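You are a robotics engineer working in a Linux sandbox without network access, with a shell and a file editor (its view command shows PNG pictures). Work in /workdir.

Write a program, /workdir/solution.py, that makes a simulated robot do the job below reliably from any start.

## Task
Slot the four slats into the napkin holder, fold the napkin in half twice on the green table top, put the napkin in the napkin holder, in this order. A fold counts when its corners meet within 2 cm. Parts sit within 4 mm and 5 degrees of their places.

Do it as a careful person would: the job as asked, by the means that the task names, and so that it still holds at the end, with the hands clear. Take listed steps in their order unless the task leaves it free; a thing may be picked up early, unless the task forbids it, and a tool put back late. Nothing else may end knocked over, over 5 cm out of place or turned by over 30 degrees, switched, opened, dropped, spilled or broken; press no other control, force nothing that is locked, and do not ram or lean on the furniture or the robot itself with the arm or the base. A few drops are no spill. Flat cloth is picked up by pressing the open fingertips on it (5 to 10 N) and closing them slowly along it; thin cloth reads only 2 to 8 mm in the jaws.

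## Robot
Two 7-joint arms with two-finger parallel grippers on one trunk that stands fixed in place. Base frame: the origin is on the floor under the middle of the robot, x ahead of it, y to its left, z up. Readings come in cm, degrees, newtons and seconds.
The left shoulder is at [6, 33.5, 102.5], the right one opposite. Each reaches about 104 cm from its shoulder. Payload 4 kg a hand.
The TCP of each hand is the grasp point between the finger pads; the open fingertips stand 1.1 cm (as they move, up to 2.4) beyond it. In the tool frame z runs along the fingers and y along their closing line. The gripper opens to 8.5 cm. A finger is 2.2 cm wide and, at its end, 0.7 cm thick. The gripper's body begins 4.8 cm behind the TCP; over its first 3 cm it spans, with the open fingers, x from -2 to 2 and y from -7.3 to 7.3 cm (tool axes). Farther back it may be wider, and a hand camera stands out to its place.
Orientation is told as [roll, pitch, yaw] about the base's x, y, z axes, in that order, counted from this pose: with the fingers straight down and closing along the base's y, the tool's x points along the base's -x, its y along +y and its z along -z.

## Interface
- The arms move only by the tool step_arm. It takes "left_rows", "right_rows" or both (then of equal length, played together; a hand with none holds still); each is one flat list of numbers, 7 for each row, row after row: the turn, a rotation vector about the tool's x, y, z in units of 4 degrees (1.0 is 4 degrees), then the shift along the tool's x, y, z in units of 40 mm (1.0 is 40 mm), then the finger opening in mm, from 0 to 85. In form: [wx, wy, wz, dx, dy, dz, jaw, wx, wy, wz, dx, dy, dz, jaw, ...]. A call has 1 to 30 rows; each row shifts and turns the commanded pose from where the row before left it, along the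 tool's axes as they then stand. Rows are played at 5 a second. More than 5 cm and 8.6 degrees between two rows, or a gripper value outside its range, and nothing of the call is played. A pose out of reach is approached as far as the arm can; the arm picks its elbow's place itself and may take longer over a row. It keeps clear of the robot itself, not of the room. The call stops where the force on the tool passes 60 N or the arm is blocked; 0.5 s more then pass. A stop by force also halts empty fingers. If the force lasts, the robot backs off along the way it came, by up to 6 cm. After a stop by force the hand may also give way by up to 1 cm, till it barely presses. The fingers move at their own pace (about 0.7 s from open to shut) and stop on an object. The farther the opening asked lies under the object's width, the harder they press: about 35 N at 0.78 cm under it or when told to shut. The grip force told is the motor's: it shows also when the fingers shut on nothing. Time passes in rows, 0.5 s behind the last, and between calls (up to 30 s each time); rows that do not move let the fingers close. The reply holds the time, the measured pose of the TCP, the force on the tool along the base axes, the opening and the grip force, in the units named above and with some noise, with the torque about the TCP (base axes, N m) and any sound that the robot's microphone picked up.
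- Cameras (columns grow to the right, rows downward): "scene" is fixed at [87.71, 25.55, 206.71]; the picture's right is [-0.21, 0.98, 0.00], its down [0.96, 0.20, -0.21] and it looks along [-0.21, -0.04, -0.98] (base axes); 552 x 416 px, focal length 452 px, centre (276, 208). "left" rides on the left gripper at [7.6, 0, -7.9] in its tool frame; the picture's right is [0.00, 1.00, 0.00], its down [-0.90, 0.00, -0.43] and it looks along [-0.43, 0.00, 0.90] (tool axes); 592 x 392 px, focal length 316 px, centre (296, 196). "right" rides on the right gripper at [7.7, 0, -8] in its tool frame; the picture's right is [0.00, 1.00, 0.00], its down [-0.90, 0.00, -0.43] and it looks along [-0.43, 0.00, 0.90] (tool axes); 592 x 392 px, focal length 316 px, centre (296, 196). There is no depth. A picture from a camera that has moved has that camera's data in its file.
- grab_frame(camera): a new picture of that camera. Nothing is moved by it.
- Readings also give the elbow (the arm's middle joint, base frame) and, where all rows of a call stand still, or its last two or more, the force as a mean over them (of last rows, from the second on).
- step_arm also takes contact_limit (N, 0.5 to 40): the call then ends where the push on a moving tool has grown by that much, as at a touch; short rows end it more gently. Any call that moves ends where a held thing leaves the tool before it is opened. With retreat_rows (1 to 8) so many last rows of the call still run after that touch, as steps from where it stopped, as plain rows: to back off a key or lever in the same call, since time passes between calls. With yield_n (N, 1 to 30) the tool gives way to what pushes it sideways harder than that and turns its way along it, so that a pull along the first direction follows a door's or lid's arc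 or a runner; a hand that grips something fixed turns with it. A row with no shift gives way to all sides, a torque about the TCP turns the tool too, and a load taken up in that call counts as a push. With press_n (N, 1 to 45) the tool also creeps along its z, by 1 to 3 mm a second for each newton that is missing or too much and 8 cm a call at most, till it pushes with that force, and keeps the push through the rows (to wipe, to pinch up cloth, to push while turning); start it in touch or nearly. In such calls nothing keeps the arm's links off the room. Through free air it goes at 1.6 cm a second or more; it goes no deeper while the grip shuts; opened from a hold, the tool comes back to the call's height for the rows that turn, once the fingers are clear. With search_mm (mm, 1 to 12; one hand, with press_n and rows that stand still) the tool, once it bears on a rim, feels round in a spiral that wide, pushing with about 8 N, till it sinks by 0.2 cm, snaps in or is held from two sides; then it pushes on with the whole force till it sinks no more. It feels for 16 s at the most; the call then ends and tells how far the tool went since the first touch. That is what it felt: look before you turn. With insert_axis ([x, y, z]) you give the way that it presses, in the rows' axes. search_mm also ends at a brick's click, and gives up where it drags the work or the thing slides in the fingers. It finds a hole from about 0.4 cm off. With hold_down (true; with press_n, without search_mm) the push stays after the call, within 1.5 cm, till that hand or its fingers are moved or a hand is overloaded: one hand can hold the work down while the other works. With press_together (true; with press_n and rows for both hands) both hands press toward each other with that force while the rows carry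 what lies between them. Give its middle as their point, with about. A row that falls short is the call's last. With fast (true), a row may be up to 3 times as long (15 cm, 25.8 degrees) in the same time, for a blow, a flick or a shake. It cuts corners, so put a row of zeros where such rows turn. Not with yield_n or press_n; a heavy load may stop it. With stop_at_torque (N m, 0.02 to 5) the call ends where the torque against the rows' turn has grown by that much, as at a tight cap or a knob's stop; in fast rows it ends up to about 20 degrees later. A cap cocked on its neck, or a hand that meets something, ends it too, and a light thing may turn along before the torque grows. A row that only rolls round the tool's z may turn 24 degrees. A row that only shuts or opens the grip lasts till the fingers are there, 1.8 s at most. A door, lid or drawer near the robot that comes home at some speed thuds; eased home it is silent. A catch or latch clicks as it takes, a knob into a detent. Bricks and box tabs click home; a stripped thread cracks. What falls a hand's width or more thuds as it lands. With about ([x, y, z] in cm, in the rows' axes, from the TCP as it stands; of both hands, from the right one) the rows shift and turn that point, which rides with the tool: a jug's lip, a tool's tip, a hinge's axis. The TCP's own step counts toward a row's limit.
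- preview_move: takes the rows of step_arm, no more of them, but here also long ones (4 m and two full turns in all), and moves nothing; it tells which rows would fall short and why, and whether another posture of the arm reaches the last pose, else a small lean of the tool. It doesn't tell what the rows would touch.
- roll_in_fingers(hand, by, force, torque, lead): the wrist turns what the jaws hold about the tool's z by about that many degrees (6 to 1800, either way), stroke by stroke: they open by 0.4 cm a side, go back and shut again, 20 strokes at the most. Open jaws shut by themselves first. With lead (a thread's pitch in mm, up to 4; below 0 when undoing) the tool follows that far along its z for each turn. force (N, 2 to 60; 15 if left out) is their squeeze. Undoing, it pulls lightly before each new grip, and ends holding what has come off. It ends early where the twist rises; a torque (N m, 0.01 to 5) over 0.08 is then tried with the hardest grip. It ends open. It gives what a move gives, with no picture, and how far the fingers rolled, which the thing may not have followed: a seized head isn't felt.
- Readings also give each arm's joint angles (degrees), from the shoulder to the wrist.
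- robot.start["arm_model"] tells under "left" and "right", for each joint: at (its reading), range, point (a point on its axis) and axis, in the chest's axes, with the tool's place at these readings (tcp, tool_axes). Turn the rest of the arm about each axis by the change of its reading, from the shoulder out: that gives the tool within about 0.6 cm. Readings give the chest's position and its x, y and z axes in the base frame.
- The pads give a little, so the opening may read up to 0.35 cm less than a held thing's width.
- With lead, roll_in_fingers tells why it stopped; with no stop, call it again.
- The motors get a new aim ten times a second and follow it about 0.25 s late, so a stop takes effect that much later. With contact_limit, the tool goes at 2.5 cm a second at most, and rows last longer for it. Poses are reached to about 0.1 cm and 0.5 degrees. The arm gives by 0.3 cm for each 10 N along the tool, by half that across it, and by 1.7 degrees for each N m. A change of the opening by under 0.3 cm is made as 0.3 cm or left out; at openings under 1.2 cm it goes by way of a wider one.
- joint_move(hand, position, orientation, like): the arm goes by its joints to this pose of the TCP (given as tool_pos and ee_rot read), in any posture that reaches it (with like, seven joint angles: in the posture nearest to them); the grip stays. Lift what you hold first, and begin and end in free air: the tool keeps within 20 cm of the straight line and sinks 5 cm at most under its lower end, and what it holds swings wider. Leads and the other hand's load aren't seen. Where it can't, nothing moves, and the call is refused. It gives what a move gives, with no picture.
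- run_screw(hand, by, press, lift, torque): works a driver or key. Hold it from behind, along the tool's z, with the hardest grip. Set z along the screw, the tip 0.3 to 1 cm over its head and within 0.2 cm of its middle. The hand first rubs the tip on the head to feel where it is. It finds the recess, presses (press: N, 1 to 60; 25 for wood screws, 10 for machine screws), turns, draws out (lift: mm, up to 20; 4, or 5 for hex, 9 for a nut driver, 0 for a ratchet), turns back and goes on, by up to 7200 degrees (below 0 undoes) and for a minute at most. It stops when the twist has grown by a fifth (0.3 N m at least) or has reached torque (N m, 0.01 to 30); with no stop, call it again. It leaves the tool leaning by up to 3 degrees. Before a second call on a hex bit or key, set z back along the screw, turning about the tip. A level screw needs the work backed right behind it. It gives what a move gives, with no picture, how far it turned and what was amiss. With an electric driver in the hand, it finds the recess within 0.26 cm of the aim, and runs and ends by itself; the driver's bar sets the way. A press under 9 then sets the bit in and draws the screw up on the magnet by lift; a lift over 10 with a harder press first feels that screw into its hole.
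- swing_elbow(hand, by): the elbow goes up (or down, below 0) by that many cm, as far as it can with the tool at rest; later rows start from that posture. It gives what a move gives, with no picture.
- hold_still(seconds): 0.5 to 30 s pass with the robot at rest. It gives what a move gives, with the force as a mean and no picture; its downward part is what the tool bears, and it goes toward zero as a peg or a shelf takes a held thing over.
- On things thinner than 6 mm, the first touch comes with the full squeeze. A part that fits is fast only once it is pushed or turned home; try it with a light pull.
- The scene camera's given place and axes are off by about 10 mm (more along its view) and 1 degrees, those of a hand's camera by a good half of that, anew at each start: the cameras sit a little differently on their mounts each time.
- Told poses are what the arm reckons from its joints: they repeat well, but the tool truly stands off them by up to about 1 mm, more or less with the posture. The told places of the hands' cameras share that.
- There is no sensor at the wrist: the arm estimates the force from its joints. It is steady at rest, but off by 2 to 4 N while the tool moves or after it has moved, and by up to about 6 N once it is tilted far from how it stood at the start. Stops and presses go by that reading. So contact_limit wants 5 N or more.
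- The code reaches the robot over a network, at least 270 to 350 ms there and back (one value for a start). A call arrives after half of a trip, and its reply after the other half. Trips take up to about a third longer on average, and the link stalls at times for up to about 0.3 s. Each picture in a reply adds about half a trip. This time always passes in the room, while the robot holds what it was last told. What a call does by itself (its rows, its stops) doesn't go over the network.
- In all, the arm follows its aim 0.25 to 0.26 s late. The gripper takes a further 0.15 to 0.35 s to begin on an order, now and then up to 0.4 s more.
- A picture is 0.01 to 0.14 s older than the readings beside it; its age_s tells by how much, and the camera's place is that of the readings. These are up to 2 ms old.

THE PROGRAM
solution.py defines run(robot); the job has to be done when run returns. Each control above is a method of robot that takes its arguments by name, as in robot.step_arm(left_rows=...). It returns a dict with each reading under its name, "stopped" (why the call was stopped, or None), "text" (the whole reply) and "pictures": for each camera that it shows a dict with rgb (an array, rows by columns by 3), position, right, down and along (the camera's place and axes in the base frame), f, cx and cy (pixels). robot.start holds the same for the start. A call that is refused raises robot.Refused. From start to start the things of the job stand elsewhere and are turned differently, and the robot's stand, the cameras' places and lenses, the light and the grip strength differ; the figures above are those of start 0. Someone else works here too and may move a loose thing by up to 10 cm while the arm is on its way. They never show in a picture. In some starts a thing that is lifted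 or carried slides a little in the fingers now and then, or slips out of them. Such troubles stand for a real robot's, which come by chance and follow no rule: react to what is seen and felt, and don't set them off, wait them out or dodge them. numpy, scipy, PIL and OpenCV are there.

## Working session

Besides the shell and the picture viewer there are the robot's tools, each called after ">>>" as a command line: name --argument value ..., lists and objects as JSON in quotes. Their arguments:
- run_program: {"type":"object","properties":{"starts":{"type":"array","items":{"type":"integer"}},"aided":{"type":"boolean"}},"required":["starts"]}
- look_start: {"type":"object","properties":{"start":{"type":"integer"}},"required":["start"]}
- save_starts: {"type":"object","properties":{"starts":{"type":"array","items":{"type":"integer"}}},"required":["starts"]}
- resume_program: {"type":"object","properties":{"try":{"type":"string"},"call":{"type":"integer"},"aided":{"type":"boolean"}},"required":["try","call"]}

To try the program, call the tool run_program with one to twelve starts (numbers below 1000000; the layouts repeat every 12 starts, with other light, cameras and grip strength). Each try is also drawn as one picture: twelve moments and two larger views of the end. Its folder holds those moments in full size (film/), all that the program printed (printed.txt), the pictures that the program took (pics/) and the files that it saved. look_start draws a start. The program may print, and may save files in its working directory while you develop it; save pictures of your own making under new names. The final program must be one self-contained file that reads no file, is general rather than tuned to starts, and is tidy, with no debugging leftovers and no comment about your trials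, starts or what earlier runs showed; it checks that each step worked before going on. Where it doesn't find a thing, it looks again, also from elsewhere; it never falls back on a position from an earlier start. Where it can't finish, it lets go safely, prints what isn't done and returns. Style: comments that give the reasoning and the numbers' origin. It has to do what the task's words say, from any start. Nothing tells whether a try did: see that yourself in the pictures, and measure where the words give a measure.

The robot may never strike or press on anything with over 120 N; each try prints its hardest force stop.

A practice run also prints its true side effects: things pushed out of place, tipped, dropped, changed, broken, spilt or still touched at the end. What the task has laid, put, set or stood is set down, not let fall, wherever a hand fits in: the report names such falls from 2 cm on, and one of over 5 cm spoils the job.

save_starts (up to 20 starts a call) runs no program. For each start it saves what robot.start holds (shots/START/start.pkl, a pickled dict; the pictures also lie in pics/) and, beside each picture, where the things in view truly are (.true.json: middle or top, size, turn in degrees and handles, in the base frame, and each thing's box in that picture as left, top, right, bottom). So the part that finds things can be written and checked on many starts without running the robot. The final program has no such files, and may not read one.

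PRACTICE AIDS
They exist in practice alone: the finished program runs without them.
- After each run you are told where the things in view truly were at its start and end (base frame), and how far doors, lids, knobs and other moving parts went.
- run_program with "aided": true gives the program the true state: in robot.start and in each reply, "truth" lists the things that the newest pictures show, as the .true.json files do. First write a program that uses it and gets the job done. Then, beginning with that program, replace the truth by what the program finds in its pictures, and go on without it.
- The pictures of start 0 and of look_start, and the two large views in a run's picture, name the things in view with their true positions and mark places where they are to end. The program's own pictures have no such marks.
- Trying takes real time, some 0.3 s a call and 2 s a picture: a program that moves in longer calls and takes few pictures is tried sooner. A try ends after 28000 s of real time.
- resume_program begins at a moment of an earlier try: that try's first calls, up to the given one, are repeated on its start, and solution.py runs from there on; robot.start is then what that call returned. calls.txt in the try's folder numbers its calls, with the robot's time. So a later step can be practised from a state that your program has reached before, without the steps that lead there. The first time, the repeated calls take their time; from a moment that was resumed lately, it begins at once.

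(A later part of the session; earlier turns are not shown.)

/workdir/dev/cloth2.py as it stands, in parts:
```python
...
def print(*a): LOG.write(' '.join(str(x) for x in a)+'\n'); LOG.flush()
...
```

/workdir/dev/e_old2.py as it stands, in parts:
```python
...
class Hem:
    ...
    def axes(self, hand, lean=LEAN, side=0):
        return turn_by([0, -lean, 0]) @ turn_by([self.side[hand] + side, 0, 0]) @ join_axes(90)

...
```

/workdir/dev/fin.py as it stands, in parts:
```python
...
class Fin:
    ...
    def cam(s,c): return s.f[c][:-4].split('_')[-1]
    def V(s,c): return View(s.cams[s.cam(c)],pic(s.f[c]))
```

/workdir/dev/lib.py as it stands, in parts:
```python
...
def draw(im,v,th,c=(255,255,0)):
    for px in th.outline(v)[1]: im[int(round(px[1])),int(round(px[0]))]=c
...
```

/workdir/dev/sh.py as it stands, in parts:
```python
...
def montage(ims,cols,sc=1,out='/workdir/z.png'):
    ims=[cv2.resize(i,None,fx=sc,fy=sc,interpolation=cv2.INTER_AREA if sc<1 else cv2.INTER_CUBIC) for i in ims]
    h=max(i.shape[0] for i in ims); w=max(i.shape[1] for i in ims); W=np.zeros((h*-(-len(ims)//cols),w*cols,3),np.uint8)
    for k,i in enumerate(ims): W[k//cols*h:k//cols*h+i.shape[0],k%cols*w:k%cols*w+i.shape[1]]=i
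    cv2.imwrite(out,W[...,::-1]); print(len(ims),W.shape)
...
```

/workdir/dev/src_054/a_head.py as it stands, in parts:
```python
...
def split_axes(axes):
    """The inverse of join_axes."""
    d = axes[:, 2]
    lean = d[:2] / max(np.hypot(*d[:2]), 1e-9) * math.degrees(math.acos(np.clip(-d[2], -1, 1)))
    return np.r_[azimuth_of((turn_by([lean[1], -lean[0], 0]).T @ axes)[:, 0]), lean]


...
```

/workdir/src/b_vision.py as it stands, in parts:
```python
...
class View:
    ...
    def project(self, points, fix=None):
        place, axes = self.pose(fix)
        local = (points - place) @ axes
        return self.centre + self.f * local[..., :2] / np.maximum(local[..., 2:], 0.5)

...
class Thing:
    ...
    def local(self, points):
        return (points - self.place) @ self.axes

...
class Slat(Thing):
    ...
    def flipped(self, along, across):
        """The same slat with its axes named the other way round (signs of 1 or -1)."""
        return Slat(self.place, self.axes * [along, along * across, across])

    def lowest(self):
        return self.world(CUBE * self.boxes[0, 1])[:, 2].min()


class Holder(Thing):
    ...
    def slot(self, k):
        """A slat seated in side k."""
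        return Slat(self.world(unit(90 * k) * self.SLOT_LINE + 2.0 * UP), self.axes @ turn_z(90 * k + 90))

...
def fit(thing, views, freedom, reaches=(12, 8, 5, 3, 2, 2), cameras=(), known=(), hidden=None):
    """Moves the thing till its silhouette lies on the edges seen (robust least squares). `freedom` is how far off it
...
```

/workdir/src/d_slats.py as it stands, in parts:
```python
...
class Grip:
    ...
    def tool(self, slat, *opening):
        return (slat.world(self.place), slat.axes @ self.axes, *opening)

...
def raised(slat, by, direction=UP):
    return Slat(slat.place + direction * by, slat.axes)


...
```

>>> run_program --starts '[312,313,314,315,316,317,318,319,320,321,322,323]'

```text
start 312: the program ran to its end; ended at 610 s after 263 calls; force stops 0; side effects: none; picture: runs/057_start312/film.png
truly, at the start (base frame, cm): napkin holder middle [66.6, -10.3, 76.1], turned -163.0 degrees; side slat middle [60.1, 56.7, 76.6], turned -126.0 degrees; side slat middle [62.8, 54.7, 76.6], turned -126.0 degrees; side slat middle [65.6, 52.7, 76.6], turned -126.0 degrees; side slat middle [68.3, 50.7, 76.6], turned -126.0 degrees; napkin middle [67.0, 25.1, 74.0], its own corners [[51.0, 42.4, 74.1], [50.0, 10.1, 74.1], [82.2, 8.5, 74.1], [83.2, 40.8, 74.1]], 100% lying open; green table top top [79.8, 25.0, 74.0], turned -90.0 degrees; napkin holder top [66.6, -10.3, 75.0], turned -163.0 degrees; slotted block middle [64.2, 53.7, 74.9], turned -126.0 degrees
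truly, at the end (base frame, cm): napkin holder middle [66.2, -10.3, 76.1], turned -163.0 degrees; side slat middle [76.2, -7.2, 77.0], turned 107.0 degrees; side slat middle [63.3, -0.3, 77.0], turned -163.0 degrees; side slat middle [56.3, -13.4, 77.0], turned 107.0 degrees; side slat middle [69.2, -20.3, 77.0], turned -163.0 degrees; napkin middle [65.9, -10.7, 75.4], its own corners [[59.9, -19.6, 75.2], [60.2, -20.0, 75.3], [60.4, -20.2, 75.3], [59.9, -19.2, 75.1]], 27% lying open; green table top top [79.8, 25.0, 74.0], turned -90.0 degrees; napkin holder top [66.2, -10.3, 75.0], turned -163.0 degrees; blue cased muffin middle [48.3, -61.5, 77.1], turned -129.0 degrees; red cased muffin middle [48.3, -69.5, 77.1], turned 106.0 degrees; green cased muffin middle [56.3, -61.5, 77.1], turned 12.0 degrees; green cased muffin middle [64.3, -61.5, 77.1], turned -160.0 degrees; muffin board middle [60.3, -69.5, 74.4], turned -90.0 degrees; slotted block middle [64.1, 53.8, 74.9], turned -126.0 degrees; blue cased muffin middle [72.3, -61.5, 77.1], turned -176.0 degrees

start 313: the program ran to its end; ended at 625 s after 265 calls; force stops 0; side effects: none; picture: runs/057_start313/film.png
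truly, at the start (base frame, cm): napkin holder middle [68.3, -7.5, 76.1], turned 18.0 degrees; side slat middle [57.0, 60.3, 76.6], turned -104.0 degrees; side slat middle [60.3, 59.5, 76.6], turned -104.0 degrees; side slat middle [63.7, 58.7, 76.6], turned -104.0 degrees; side slat middle [67.0, 57.9, 76.6], turned -104.0 degrees; napkin middle [74.6, 28.7, 74.0], its own corners [[58.4, 45.8, 74.1], [57.7, 13.6, 74.1], [90.0, 12.2, 74.1], [90.7, 44.6, 74.1]], 100% lying open; green table top top [79.8, 30.0, 74.0], turned -90.0 degrees; napkin holder top [68.3, -7.5, 75.0], turned 18.0 degrees; slotted block middle [62.0, 59.1, 74.9], turned -104.0 degrees
truly, at the end (base frame, cm): napkin holder middle [67.9, -7.4, 76.1], turned 17.0 degrees; side slat middle [77.9, -4.4, 77.0], turned -73.0 degrees; side slat middle [64.9, 2.5, 77.0], turned 17.0 degrees; side slat middle [58.0, -10.6, 77.0], turned 107.0 degrees; side slat middle [71.0, -17.4, 77.0], turned -163.0 degrees; napkin middle [67.2, -7.9, 75.4], its own corners [[62.4, -17.8, 75.1], [62.1, -17.2, 75.3], [62.5, -17.6, 75.4], [62.5, -17.3, 75.1]], 27% lying open; green table top top [79.8, 30.0, 74.0], turned -90.0 degrees; napkin holder top [67.9, -7.4, 75.0], turned 17.0 degrees; blue cased muffin middle [48.3, -56.5, 77.1], turned -129.0 degrees; red cased muffin middle [48.3, -64.5, 77.1], turned 106.0 degrees; green cased muffin middle [56.3, -56.5, 77.1], turned 12.0 degrees; blue cased muffin middle [56.3, -64.5, 77.1], turned -113.0 degrees; slotted block middle [62.0, 59.1, 74.9], turned -104.0 degrees; green cased muffin middle [64.3, -56.5, 77.1], turned -160.0 degrees; muffin board middle [60.3, -64.5, 74.4], turned -90.0 degrees

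start 314: the program ran to its end; ended at 832 s after 364 calls; force stops 0; side effects: none; picture: runs/057_start314/film.png
truly, at the start (base frame, cm): napkin holder middle [67.8, -7.5, 76.1], turned 89.0 degrees; side slat middle [63.6, 58.1, 76.6], turned -122.0 degrees; side slat middle [66.5, 56.3, 76.6], turned -122.0 degrees; side slat middle [69.4, 54.5, 76.6], turned -122.0 degrees; side slat middle [72.3, 52.7, 76.6], turned -122.0 degrees; napkin middle [76.3, 25.7, 74.0], its own corners [[60.7, 43.4, 74.1], [58.9, 11.1, 74.1], [91.1, 8.7, 74.1], [92.9, 41.0, 74.1]], 100% lying open; green table top top [79.8, 25.0, 74.0], turned -90.0 degrees; napkin holder top [67.8, -7.5, 75.0], turned 89.0 degrees; slotted block middle [68.0, 55.4, 74.9], turned -122.0 degrees
truly, at the end (base frame, cm): napkin holder middle [67.6, -7.5, 76.1], turned 88.0 degrees; side slat middle [67.9, 2.9, 77.0], turned 178.0 degrees; side slat middle [57.3, -7.2, 77.0], turned 88.0 degrees; side slat middle [67.4, -17.9, 77.0], turned 178.0 degrees; side slat middle [78.0, -7.8, 77.0], turned -91.0 degrees; napkin middle [66.8, -8.0, 75.5], its own corners [[58.4, -14.8, 76.7], [59.2, -14.9, 76.8], [59.2, -15.0, 77.0], [59.7, -13.9, 75.0]], 27% lying open; green table top top [79.8, 25.0, 74.0], turned -90.0 degrees; napkin holder top [67.6, -7.5, 75.0], turned 88.0 degrees; blue cased muffin middle [48.3, -61.5, 77.1], turned -129.0 degrees; red cased muffin middle [48.3, -69.5, 77.1], turned 106.0 degrees; green cased muffin middle [56.3, -61.5, 77.1], turned 12.0 degrees; blue cased muffin middle [56.3, -69.5, 77.1], turned -113.0 degrees; green cased muffin middle [64.3, -61.5, 77.1], turned -160.0 degrees; muffin board middle [60.3, -69.5, 74.4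], turned -90.0 degrees; red cased muffin middle [64.3, -69.5, 77.1], turned 90.0 degrees; slotted block middle [67.9, 55.4, 74.9], turned -122.0 degrees

start 315: the program ran to its end; ended at 703 s after 293 calls; force stops 0; side effects: none; picture: runs/057_start315/film.png
truly, at the start (base frame, cm): napkin holder middle [73.1, -8.3, 76.1], turned 152.0 degrees; side slat middle [64.3, 61.3, 76.6], turned -123.0 degrees; side slat middle [67.2, 59.4, 76.6], turned -123.0 degrees; side slat middle [70.0, 57.6, 76.6], turned -123.0 degrees; side slat middle [72.9, 55.8, 76.6], turned -123.0 degrees; napkin middle [70.3, 24.9, 74.0], its own corners [[53.8, 41.9, 74.1], [53.6, 9.5, 74.1], [85.9, 8.6, 74.1], [86.2, 41.0, 74.1]], 100% lying open; green table top top [79.8, 25.0, 74.0], turned -90.0 degrees; napkin holder top [73.1, -8.3, 75.0], turned 152.0 degrees; slotted block middle [68.6, 58.5, 74.9], turned -123.0 degrees
truly, at the end (base frame, cm): napkin holder middle [73.2, -8.4, 76.1], turned 152.0 degrees; side slat middle [64.0, -3.4, 77.0], turned 62.0 degrees; side slat middle [68.3, -17.6, 77.0], turned 152.0 degrees; side slat middle [78.2, 0.8, 77.0], turned 152.0 degrees; side slat middle [82.3, -13.4, 77.0], turned -118.0 degrees; napkin middle [72.3, -8.9, 75.4], its own corners [[61.9, -12.3, 75.1], [62.3, -11.2, 75.3], [62.3, -11.9, 75.3], [62.0, -11.6, 75.1]], 27% lying open; green table top top [79.8, 25.0, 74.0], turned -90.0 degrees; napkin holder top [73.2, -8.4, 75.0], turned 152.0 degrees; blue cased muffin middle [48.3, -61.5, 77.1], turned -129.0 degrees; red cased muffin middle [48.3, -69.5, 77.1], turned 106.0 degrees; green cased muffin middle [56.3, -61.5, 77.1], turned 12.0 degrees; blue cased muffin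 middle [56.3, -69.5, 77.1], turned -113.0 degrees; green cased muffin middle [64.3, -61.5, 77.1], turned -160.0 degrees; muffin board middle [60.3, -69.5, 74.4], turned -90.0 degrees; red cased muffin middle [64.3, -69.5, 77.1], turned 90.0 degrees; slotted block middle [68.4, 58.7, 74.9], turned -123.0 degrees

start 316: the program ran to its end; ended at 716 s after 310 calls; force stops 0; side effects: none; picture: runs/057_start316/film.png
truly, at the start (base frame, cm): napkin holder middle [71.3, -12.9, 76.1], turned -146.0 degrees; side slat middle [58.3, 53.5, 76.6], turned -100.0 degrees; side slat middle [61.7, 52.9, 76.6], turned -100.0 degrees; side slat middle [65.0, 52.3, 76.6], turned -100.0 degrees; side slat middle [68.3, 51.7, 76.6], turned -100.0 degrees; napkin middle [74.4, 24.8, 74.0], its own corners [[56.8, 40.5, 74.1], [58.9, 8.2, 74.1], [91.1, 9.6, 74.1], [89.1, 41.9, 74.1]], 100% lying open; green table top top [79.8, 25.0, 74.0], turned -90.0 degrees; napkin holder top [71.3, -12.9, 75.0], turned -146.0 degrees; slotted block middle [63.3, 52.6, 74.9], turned -100.0 degrees
truly, at the end (base frame, cm): napkin holder middle [71.1, -13.0, 76.1], turned -146.0 degrees; side slat middle [79.7, -7.1, 77.0], turned -56.0 degrees; side slat middle [65.2, -4.5, 77.0], turned 34.0 degrees; side slat middle [62.6, -18.9, 77.0], turned -55.0 degrees; side slat middle [77.0, -21.6, 77.0], turned -145.0 degrees; napkin middle [71.0, -12.9, 75.4], its own corners [[70.3, -23.7, 75.2], [68.9, -23.5, 75.1], [69.6, -23.9, 75.5], [70.1, -23.2, 75.1]], 27% lying open; green table top top [79.8, 25.0, 74.0], turned -90.0 degrees; napkin holder top [71.1, -13.0, 75.0], turned -146.0 degrees; blue cased muffin middle [48.3, -61.5, 77.1], turned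 -129.0 degrees; red cased muffin middle [48.3, -69.5, 77.1], turned 106.0 degrees; green cased muffin middle [56.3, -61.5, 77.1], turned 12.0 degrees; blue cased muffin middle [56.3, -69.5, 77.1], turned -113.0 degrees; green cased muffin middle [64.3, -61.5, 77.1], turned -160.0 degrees; slotted block middle [63.3, 52.6, 74.9], turned -101.0 degrees; muffin board middle [60.3, -69.5, 74.4], turned -90.0 degrees; red cased muffin middle [64.3, -69.5, 77.1], turned 90.0 degrees

start 317: the program crashed; ended at 378 s after 169 calls; force stops 0; side effects: none; picture: runs/057_start317/film.png
truly, at the start (base frame, cm): napkin holder middle [64.1, -9.2, 76.1], turned 2.0 degrees; side slat middle [57.2, 52.9, 76.6], turned -73.0 degrees; side slat middle [60.4, 53.9, 76.6], turned -73.0 degrees; side slat middle [63.7, 54.9, 76.6], turned -73.0 degrees; side slat middle [66.9, 55.9, 76.6], turned -73.0 degrees; napkin middle [70.3, 25.0, 74.0], its own corners [[53.8, 41.9, 74.1], [53.6, 9.5, 74.1], [85.9, 8.7, 74.1], [86.1, 41.0, 74.1]], 100% lying open; green table top top [79.8, 25.0, 74.0], turned -90.0 degrees; napkin holder top [64.1, -9.2, 75.0], turned 2.0 degrees; slotted block middle [62.1, 54.4, 74.9], turned -73.0 degrees
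truly, at the end (base frame, cm): napkin holder middle [63.6, 21.1, 76.2], turned 10.0 degrees; side slat middle [61.8, 31.4, 77.0], turned -170.0 degrees; side slat middle [53.3, 19.4, 77.0], turned 100.0 degrees; side slat middle [65.3, 10.8, 77.1], turned -170.0 degrees; side slat middle [73.9, 22.8, 77.1], turned 100.0 degrees; napkin middle [70.3, 25.3, 74.0], its own corners [[53.7, 42.1, 74.1], [53.8, 9.7, 74.0], [85.9, 9.1, 74.1], [86.0, 41.5, 74.1]], 100% lying open; green table top top [79.8, 25.0, 74.0], turned -90.0 degrees; napkin holder top [63.6, 21.1, 75.1], turned 10.0 degrees; blue cased muffin middle [48.3, -61.5, 77.1], turned -129.0 degrees; red cased muffin middle [48.3, -69.5, 77.1], turned 106.0 degrees; green cased muffin middle [56.3, -61.5, 77.1], turned 12.0 degrees; blue cased muffin middle [56.3, -69.5, 77.1], turned -113.0 degrees; green cased muffin middle [64.3, -61.5, 77.1], turned -160.0 degrees; muffin board middle [60.3, -69.5, 74.4], turned -90.0 degrees; red cased muffin middle [64.3, -69.5, 77.1], turned 90.0 degrees; blue cased muffin middle [64.3, -77.5, 77.1], turned 59.0 degrees
Traceback (most recent call last):
  File "solution.py", line 1796, in run
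    folding.run()
    ~~~~~~~~~~~^^
  File "solution.py", line 1486, in run
    elif self.lies_inside():
         ~~~~~~~~~~~~~~~~^^
  File "solution.py", line 1760, in lies_inside
    if self.napkin.sides.max() > 0.75 * self.side:
                                 ~~~~~^~~~~~~~~~~
TypeError: unsupported operand type(s) for *: 'float' and 'NoneType'

start 318: the program ran to its end; ended at 683 s after 296 calls; force stops 0; side effects: none; picture: runs/057_start318/film.png
truly, at the start (base frame, cm): napkin holder middle [70.8, -8.5, 76.1], turned 118.0 degrees; side slat middle [59.0, 52.8, 76.6], turned -70.0 degrees; side slat middle [62.2, 54.0, 76.6], turned -70.0 degrees; side slat middle [65.4, 55.1, 76.6], turned -70.0 degrees; side slat middle [68.6, 56.3, 76.6], turned -70.0 degrees; napkin middle [70.3, 24.9, 74.0], its own corners [[53.8, 41.9, 74.1], [53.6, 9.5, 74.1], [85.9, 8.6, 74.1], [86.2, 41.0, 74.1]], 100% lying open; green table top top [79.8, 25.0, 74.0], turned -90.0 degrees; napkin holder top [70.8, -8.5, 75.0], turned 118.0 degrees; slotted block middle [63.8, 54.5, 74.9], turned -70.0 degrees
truly, at the end (base frame, cm): napkin holder middle [70.5, -8.5, 76.1], turned 118.0 degrees; side slat middle [79.7, -3.7, 77.0], turned 118.0 degrees; side slat middle [65.6, 0.6, 77.0], turned -152.0 degrees; side slat middle [61.3, -13.5, 77.0], turned 118.0 degrees; side slat middle [75.5, -17.7, 77.0], turned -152.0 degrees; napkin middle [70.4, -8.8, 75.4], its own corners [[67.5, -19.7, 75.1], [67.1, -18.7, 75.3], [67.8, -19.3, 75.3], [66.9, -19.0, 75.1]], 27% lying open; green table top top [79.8, 25.0, 74.0], turned -90.0 degrees; napkin holder top [70.5, -8.5, 75.0], turned 118.0 degrees; blue cased muffin middle [48.3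, -61.5, 77.1], turned -129.0 degrees; green cased muffin middle [56.3, -61.5, 77.1], turned 12.0 degrees; blue cased muffin middle [56.3, -69.5, 77.1], turned -113.0 degrees; green cased muffin middle [64.3, -61.5, 77.1], turned -160.0 degrees; slotted block middle [63.7, 54.5, 74.9], turned -70.0 degrees; muffin board middle [60.3, -69.5, 74.4], turned -90.0 degrees; red cased muffin middle [64.3, -69.5, 77.1], turned 90.0 degrees; blue cased muffin middle [64.3, -77.5, 77.1], turned 59.0 degrees

start 319: the program ran to its end; ended at 755 s after 329 calls; force stops 0; side effects: none; picture: runs/057_start319/film.png
truly, at the start (base frame, cm): napkin holder middle [74.6, -11.8, 76.1], turned 75.0 degrees; side slat middle [63.4, 54.5, 76.6], turned -97.0 degrees; side slat middle [66.8, 54.1, 76.6], turned -97.0 degrees; side slat middle [70.2, 53.7, 76.6], turned -97.0 degrees; side slat middle [73.6, 53.3, 76.6], turned -97.0 degrees; napkin middle [67.2, 26.1, 74.0], its own corners [[51.0, 43.2, 74.1], [50.3, 11.0, 74.1], [82.6, 9.6, 74.1], [83.3, 42.0, 74.1]], 100% lying open; green table top top [79.8, 25.0, 74.0], turned -90.0 degrees; napkin holder top [74.6, -11.8, 75.0], turned 75.0 degrees; slotted block middle [68.5, 53.9, 74.9], turned -97.0 degrees
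truly, at the end (base frame, cm): napkin holder middle [70.7, -8.3, 76.1], turned 74.0 degrees; side slat middle [60.8, -5.4, 77.0], turned -106.0 degrees; side slat middle [68.0, -18.3, 77.0], turned 165.0 degrees; side slat middle [73.6, 1.8, 77.0], turned 164.0 degrees; side slat middle [80.8, -11.2, 77.0], turned -106.0 degrees; napkin middle [70.3, -8.5, 75.5], its own corners [[60.5, -13.1, 75.2], [60.7, -13.1, 75.3], [60.5, -13.5, 75.4], [60.8, -12.7, 75.1]], 27% lying open; green table top top [79.8, 25.0, 74.0], turned -90.0 degrees; napkin holder top [70.7, -8.3, 75.0], turned 74.0 degrees; blue cased muffin middle [48.3, -61.5, 77.1], turned -129.0 degrees; red cased muffin middle [48.3, -69.5, 77.1], turned 106.0 degrees; green cased muffin middle [56.3, -61.5, 77.1], turned 12.0 degrees; blue cased muffin middle [56.3, -69.5, 77.1], turned -113.0 degrees; green cased muffin middle [64.3, -61.5, 77.1], turned -160.0 degrees; muffin board middle [60.3, -69.5, 74.4], turned -90.0 degrees; red cased muffin middle [64.3, -69.5, 77.1], turned 90.0 degrees; slotted block middle [68.5, 53.9, 74.9], turned -97.0 degrees

start 320: the program ran to its end; ended at 636 s after 264 calls; force stops 0; side effects: none; picture: runs/057_start320/film.png
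truly, at the start (base frame, cm): napkin holder middle [66.6, -6.0, 76.1], turned -89.0 degrees; side slat middle [64.2, 56.7, 76.6], turned -113.0 degrees; side slat middle [67.4, 55.3, 76.6], turned -113.0 degrees; side slat middle [70.5, 54.0, 76.6], turned -113.0 degrees; side slat middle [73.6, 52.7, 76.6], turned -113.0 degrees; napkin middle [74.4, 24.8, 74.0], its own corners [[57.2, 40.8, 74.1], [58.5, 8.6, 74.1], [90.8, 9.3, 74.1], [89.4, 41.5, 74.1]], 100% lying open; green table top top [79.8, 25.0, 74.0], turned -90.0 degrees; napkin holder top [66.6, -6.0, 75.0], turned -89.0 degrees; slotted block middle [68.9, 54.7, 74.9], turned -113.0 degrees
truly, at the end (base frame, cm): napkin holder middle [66.4, -5.8, 76.1], turned -89.0 degrees; side slat middle [66.3, 4.7, 77.0], turned -179.0 degrees; side slat middle [56.0, -6.0, 77.0], turned 91.0 degrees; side slat middle [66.6, -16.2, 77.0], turned -179.0 degrees; side slat middle [76.8, -5.6, 77.0], turned 91.0 degrees; napkin middle [65.6, -5.9, 75.4], its own corners [[57.9, -13.7, 75.1], [58.0, -13.4, 75.3], [58.2, -13.8, 75.3], [58.0, -13.0, 75.1]], 26% lying open; green table top top [79.8, 25.0, 74.0], turned -90.0 degrees; napkin holder top [66.4, -5.8, 75.0], turned -89.0 degrees; blue cased muffin middle [48.3, -61.5, 77.1], turned -129.0 degrees; red cased muffin middle [48.3, -69.5, 77.1], turned 106.0 degrees; green cased muffin middle [56.3, -61.5, 77.1], turned 12.0 degrees; blue cased muffin middle [56.3, -69.5, 77.1], turned -113.0 degrees; green cased muffin middle [64.3, -61.5, 77.1], turned -160.0 degrees; muffin board middle [60.3, -69.5, 74.4], turned -90.0 degrees; red cased muffin middle [64.3, -69.5, 77.1], turned 90.0 degrees; slotted block middle [68.8, 54.7, 74.9], turned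 -113.0 degrees

start 321: the program ran to its end; ended at 911 s after 392 calls; force stops 0; side effects: none; picture: runs/057_start321/film.png
truly, at the start (base frame, cm): napkin holder middle [72.5, -11.8, 76.1], turned -162.0 degrees; side slat middle [57.9, 57.2, 76.6], turned -74.0 degrees; side slat middle [61.1, 58.1, 76.6], turned -74.0 degrees; side slat middle [64.4, 59.1, 76.6], turned -74.0 degrees; side slat middle [67.7, 60.0, 76.6], turned -74.0 degrees; napkin middle [70.3, 24.9, 74.0], its own corners [[53.8, 41.9, 74.1], [53.6, 9.5, 74.1], [85.9, 8.6, 74.1], [86.2, 41.0, 74.1]], 100% lying open; green table top top [79.8, 25.0, 74.0], turned -90.0 degrees; napkin holder top [72.5, -11.8, 75.0], turned -162.0 degrees; slotted block middle [62.8, 58.6, 74.9], turned -74.0 degrees
truly, at the end (base frame, cm): napkin holder middle [72.1, -11.8, 76.1], turned -162.0 degrees; side slat middle [68.9, -1.9, 77.0], turned -162.0 degrees; side slat middle [62.2, -15.0, 77.0], turned 108.0 degrees; side slat middle [82.0, -8.4, 77.0], turned 108.0 degrees; side slat middle [75.4, -21.6, 77.0], turned -161.0 degrees; napkin middle [71.1, -12.0, 75.5], its own corners [[66.8, -21.1, 75.2], [65.6, -21.5, 75.1], [65.0, -21.4, 75.1], [66.9, -20.9, 75.1]], 28% lying open; green table top top [79.8, 25.0, 74.0], turned -90.0 degrees; napkin holder top [72.1, -11.8, 75.0], turned -162.0 degrees; blue cased muffin middle [48.3, -61.5, 77.1], turned -129.0 degrees; red cased muffin middle [48.3, -69.5, 77.1], turned 106.0 degrees; green cased muffin middle [56.3, -61.5, 77.1], turned 12.0 degrees; blue cased muffin middle [56.3, -69.5, 77.1], turned -113.0 degrees; green cased muffin middle [64.3, -61.5, 77.1], turned -160.0 degrees; slotted block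 middle [62.6, 58.6, 74.9], turned -74.0 degrees; muffin board middle [60.3, -69.5, 74.4], turned -90.0 degrees; red cased muffin middle [64.3, -69.5, 77.1], turned 90.0 degrees

start 322: the program ran to its end; ended at 677 s after 294 calls; force stops 0; side effects: none; picture: runs/057_start322/film.png
truly, at the start (base frame, cm): napkin holder middle [71.2, -7.2, 76.1], turned 72.0 degrees; side slat middle [60.5, 61.6, 76.6], turned -117.0 degrees; side slat middle [63.5, 60.0, 76.6], turned -117.0 degrees; side slat middle [66.6, 58.4, 76.6], turned -117.0 degrees; side slat middle [69.6, 56.9, 76.6], turned -117.0 degrees; napkin middle [73.5, 23.0, 74.0], its own corners [[57.3, 40.1, 74.1], [56.6, 7.9, 74.1], [88.9, 6.5, 74.1], [89.6, 38.9, 74.1]], 100% lying open; green table top top [79.8, 25.0, 74.0], turned -90.0 degrees; napkin holder top [71.2, -7.2, 75.0], turned 72.0 degrees; slotted block middle [65.1, 59.2, 74.9], turned -117.0 degrees
truly, at the end (base frame, cm): napkin holder middle [71.1, -7.2, 76.1], turned 71.0 degrees; side slat middle [61.2, -3.9, 77.0], turned 71.0 degrees; side slat middle [67.8, -17.0, 77.0], turned 161.0 degrees; side slat middle [74.4, 2.7, 77.0], turned 161.0 degrees; side slat middle [80.9, -10.6, 77.0], turned -108.0 degrees; napkin middle [70.0, -7.4, 75.4], its own corners [[59.9, -11.6, 75.1], [60.2, -11.6, 75.3], [60.3, -12.1, 75.3], [60.2, -11.2, 75.1]], 27% lying open; green table top top [79.8, 25.0, 74.0], turned -90.0 degrees; napkin holder top [71.1, -7.2, 75.0], turned 71.0 degrees; blue cased muffin middle [48.3, -61.5, 77.1], turned -129.0 degrees; green cased muffin middle [56.3, -61.5, 77.1], turned 12.0 degrees; green cased muffin middle [64.3, -61.5, 77.1], turned -160.0 degrees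; muffin board middle [60.3, -69.5, 74.4], turned -90.0 degrees; slotted block middle [65.0, 59.2, 74.9], turned -118.0 degrees; blue cased muffin middle [72.3, -61.5, 77.1], turned -176.0 degrees

start 323: the program ran to its end; ended at 1182 s after 570 calls; force stops 0; side effects: none; picture: runs/057_start323/film.png
truly, at the start (base frame, cm): napkin holder middle [69.6, -6.3, 76.1], turned -95.0 degrees; side slat middle [59.1, 57.8, 76.6], turned -88.0 degrees; side slat middle [62.4, 58.0, 76.6], turned -88.0 degrees; side slat middle [65.8, 58.1, 76.6], turned -88.0 degrees; side slat middle [69.2, 58.2, 76.6], turned -88.0 degrees; napkin middle [70.3, 25.0, 74.0], its own corners [[53.8, 41.9, 74.1], [53.6, 9.5, 74.1], [85.9, 8.7, 74.1], [86.1, 41.0, 74.1]], 100% lying open; green table top top [79.8, 25.0, 74.0], turned -90.0 degrees; napkin holder top [69.6, -6.3, 75.0], turned -95.0 degrees; slotted block middle [64.1, 58.0, 74.9], turned -88.0 degrees
truly, at the end (base frame, cm): napkin holder middle [69.2, 8.3, 76.1], turned -89.0 degrees; side slat middle [58.8, 8.1, 77.0], turned 91.0 degrees; side slat middle [69.4, -2.1, 77.0], turned -179.0 degrees; side slat middle [68.9, 18.7, 77.0], turned 1.0 degrees; side slat middle [79.5, 8.5, 77.0], turned -89.0 degrees; napkin middle [71.0, 35.0, 74.5], its own corners [[55.5, 50.1, 74.1], [54.9, 25.5, 74.1], [81.1, 17.7, 74.0], [87.7, 47.6, 74.1]], 82% lying open; green table top top [79.8, 25.0, 74.0], turned -90.0 degrees; napkin holder top [69.2, 8.3, 75.0], turned -89.0 degrees; blue cased muffin middle [48.3, -61.5, 77.1], turned -129.0 degrees; red cased muffin middle [48.3, -69.5, 77.1], turned 106.0 degrees; green cased muffin middle [56.3, -61.5, 77.1], turned 12.0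 degrees; blue cased muffin middle [56.3, -69.5, 77.1], turned -113.0 degrees; green cased muffin middle [64.3, -61.5, 77.1], turned -160.0 degrees; slotted block middle [64.1, 58.0, 74.9], turned -88.0 degrees; muffin board middle [60.3, -69.5, 74.4], turned -90.0 degrees; red cased muffin middle [64.3, -69.5, 77.1], turned 90.0 degrees
Not done (the napkin does not lie flat and square): 0 of the 4 slats, 2 of the 2 folds, and putting the napkin in the holder.
```

```bash
cd /workdir; export OMP_NUM_THREADS=1 OPENBLAS_NUM_THREADS=1; python dev/pf.py 057/323 scene 0 1200 7 215; cp z.png z2.png;  python dev/pf.py 057/317 all 60 400 8 190
```

```text
55
36
```

View /workdir/z.png

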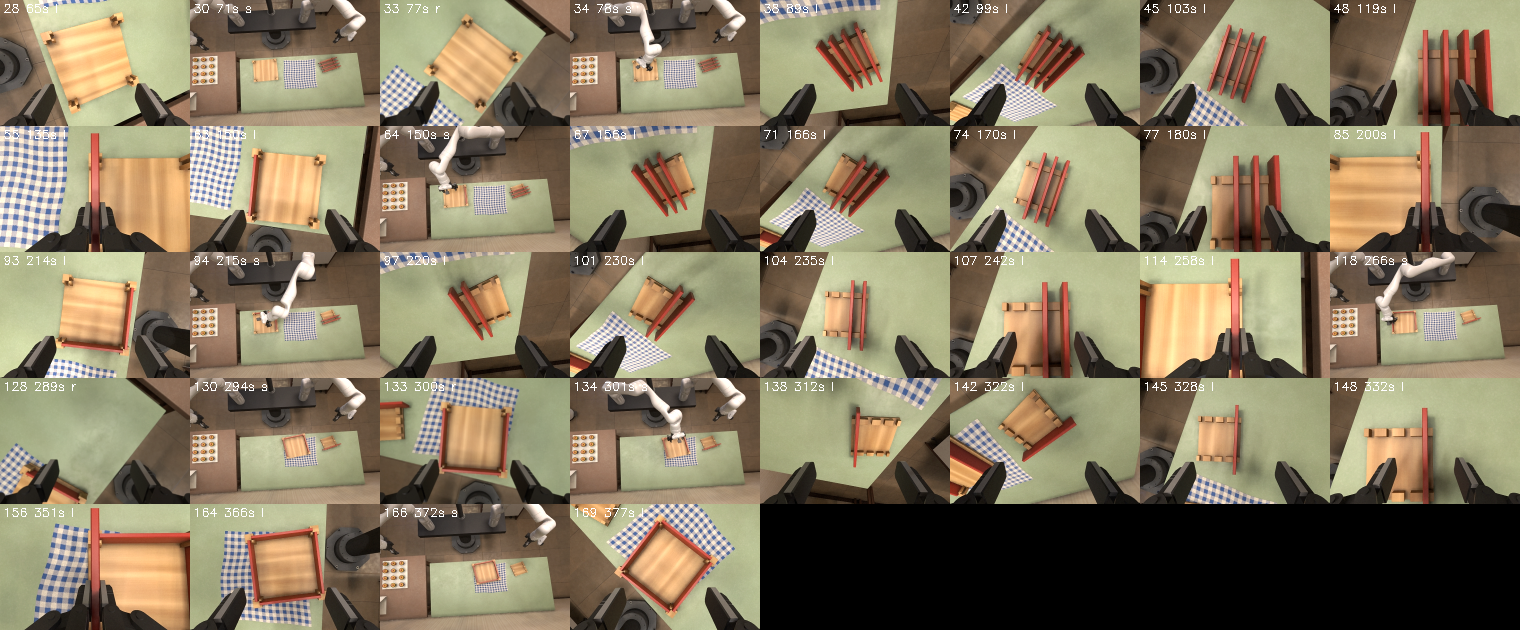

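View /workdir/z2.png

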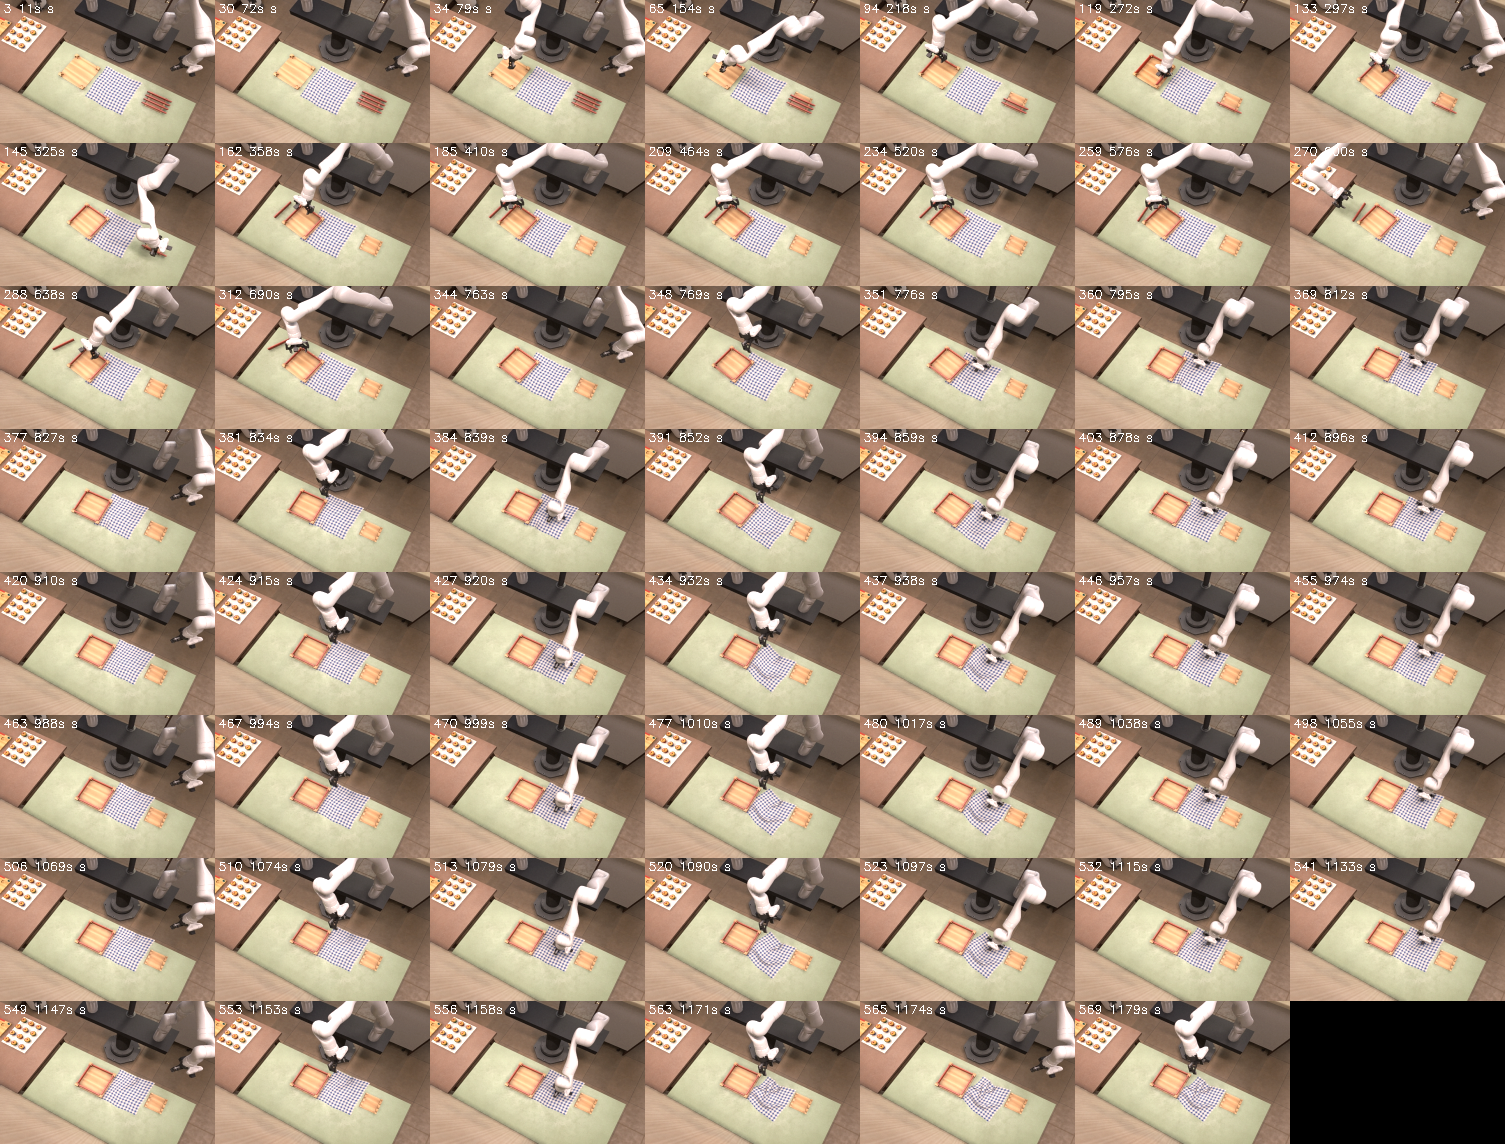

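```bash
cd /workdir; export OMP_NUM_THREADS=1 OPENBLAS_NUM_THREADS=1; sed -n '112,128p' runs/057_start317/calls.txt | tr '\n' ';'; echo; sed -n '112,132p' runs/057_start323/calls.txt | tr '\n' ';'; echo; ls runs/057_start317/film runs/057_start323/film | tr '\n' ' '
cat > /tmp/q.py <<'E'
exec(open('/workdir/dev/fin.py').read())
ims=[]
for run,cs in (('057/317',(114,118,93)),('057/323',(None,119,93))):
    F=Fin(run); c=cs[0] or max(x for x in F.calls if x<119); print(run,c,F.holder.place,F.cams['left'].fix)
    v=F.V(c); s=F.V(cs[1]); w=F.V(max(x for x in F.calls if x<=cs[2] and F.cam(x)!='scene')); h=fit(F.holder,[w],[1,1,0,0,0,3]); print(h.place,h.support,v.tool()[0],split_axes(v.tool()[1]))
    k=int(np.argmin([abs(h.slot(k).local(v.tool()[0])[1]) for k in range(4)])); slot=h.slot(k); slot=slot.flipped(np.sign(slot.axes[:,0]@v.tool()[1][:,0]),1)
    e=raised(slot,h.place[2]-1+10-slot.lowest()); held=fit(e,[v],[0.4,0.1,0.3,0,1,0.3],(14,9,5,3,2)); slid=fit(held,[v],[2,0.1,2,0,15,0.5],(5,4,3,3,2))
    print(' held',e.local(held.place),held.support,'slid',e.local(slid.place),round(slid.lowest()-e.lowest(),2),slid.support)
    im=v.rgb.clip(0,255).astype(np.uint8).copy(); draw(im,v,held,(0,255,255)); draw(im,v,h,(255,0,255)); ims.append(im)
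    im=s.rgb.clip(0,255).astype(np.uint8).copy(); draw(im,s,h,(255,0,255)); x,y=s.project(h.place).astype(int); ims.append(cv2.resize(im[max(y-65,0):y+65,max(x-98,0):x+98],(592,392),interpolation=cv2.INTER_CUBIC))
montage(ims,2)
E
python /tmp/q.py; grep -l "does not go in" runs/*/log.txt | tr '\n' ' '
```

```text
112 256.7 s step_arm;113 258.0 s hold_still;114 258.4 s grab_frame;115 260.0 s step_arm;116 264.3 s step_arm;117 265.9 s step_arm;118 266.1 s grab_frame;119 269.8 s step_arm;120 271.6 s step_arm;121 273.4 s step_arm;122 275.6 s step_arm;123 276.9 s step_arm;124 278.3 s step_arm;125 282.7 s step_arm;126 287.1 s step_arm;127 288.4 s hold_still;128 288.7 s grab_frame;
112 257.6 s step_arm;113 262.6 s step_arm;114 263.9 s hold_still;115 264.1 s grab_frame;116 265.8 s step_arm;117 270.0 s step_arm;118 271.6 s step_arm;119 271.9 s grab_frame;120 274.1 s step_arm;121 275.8 s step_arm;122 277.6 s step_arm;123 280.3 s step_arm;124 281.5 s step_arm;125 283.0 s step_arm;126 286.8 s step_arm;127 290.9 s step_arm;128 292.3 s hold_still;129 292.6 s grab_frame;130 295.2 s step_arm;131 296.5 s hold_still;132 296.8 s grab_frame;
runs/057_start317/film: 00_0s.png 01_23s.png 02_47s.png 03_63s.png 04_78s.png 05_118s.png 06_149s.png 07_189s.png 08_227s.png 09_266s.png 10_319s.png 11_378s.png  runs/057_start323/film: 00_0s.png 01_88s.png 02_263s.png 03_633s.png 04_795s.png 05_896s.png 06_957s.png 07_999s.png 08_1055s.png 09_1115s.png 10_1158s.png 11_1182s.png 057/317 114 [63.99 -9.24 74.97] [ 0.04  0.16  0.55 -0.14 -0.39  0.37]
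[63.88 -9.09 74.97] [0.81] [ 64.69 -19.57  87.66] [ 2.13 29.87  1.24]
 held [-0.04 -0.02 -0.24] [0.69] slid [ 0.12 -0.04 -0.88] -1.44 [0.72]
057/323 115 [69.57 -6.3  75.03] [-0.21  0.38  0.93 -0.25  0.07  0.23]
[69.43 -6.42 75.03] [0.79] [71.29  3.9  87.72] [-4.62 26.34 -2.15]
 held [ 0.09  0.01 -0.17] [0.72] slid [ 0.23 -0.   -0.5 ] -0.63 [0.72]
4 (784, 1184, 3)
runs/038_start30/log.txt runs/039_start39/log.txt runs/042_start16/log.txt runs/052_start109/log.txt runs/052_start135/log.txt runs/053_start108/log.txt runs/053_start109/log.txt runs/053_start115/log.txt 
```

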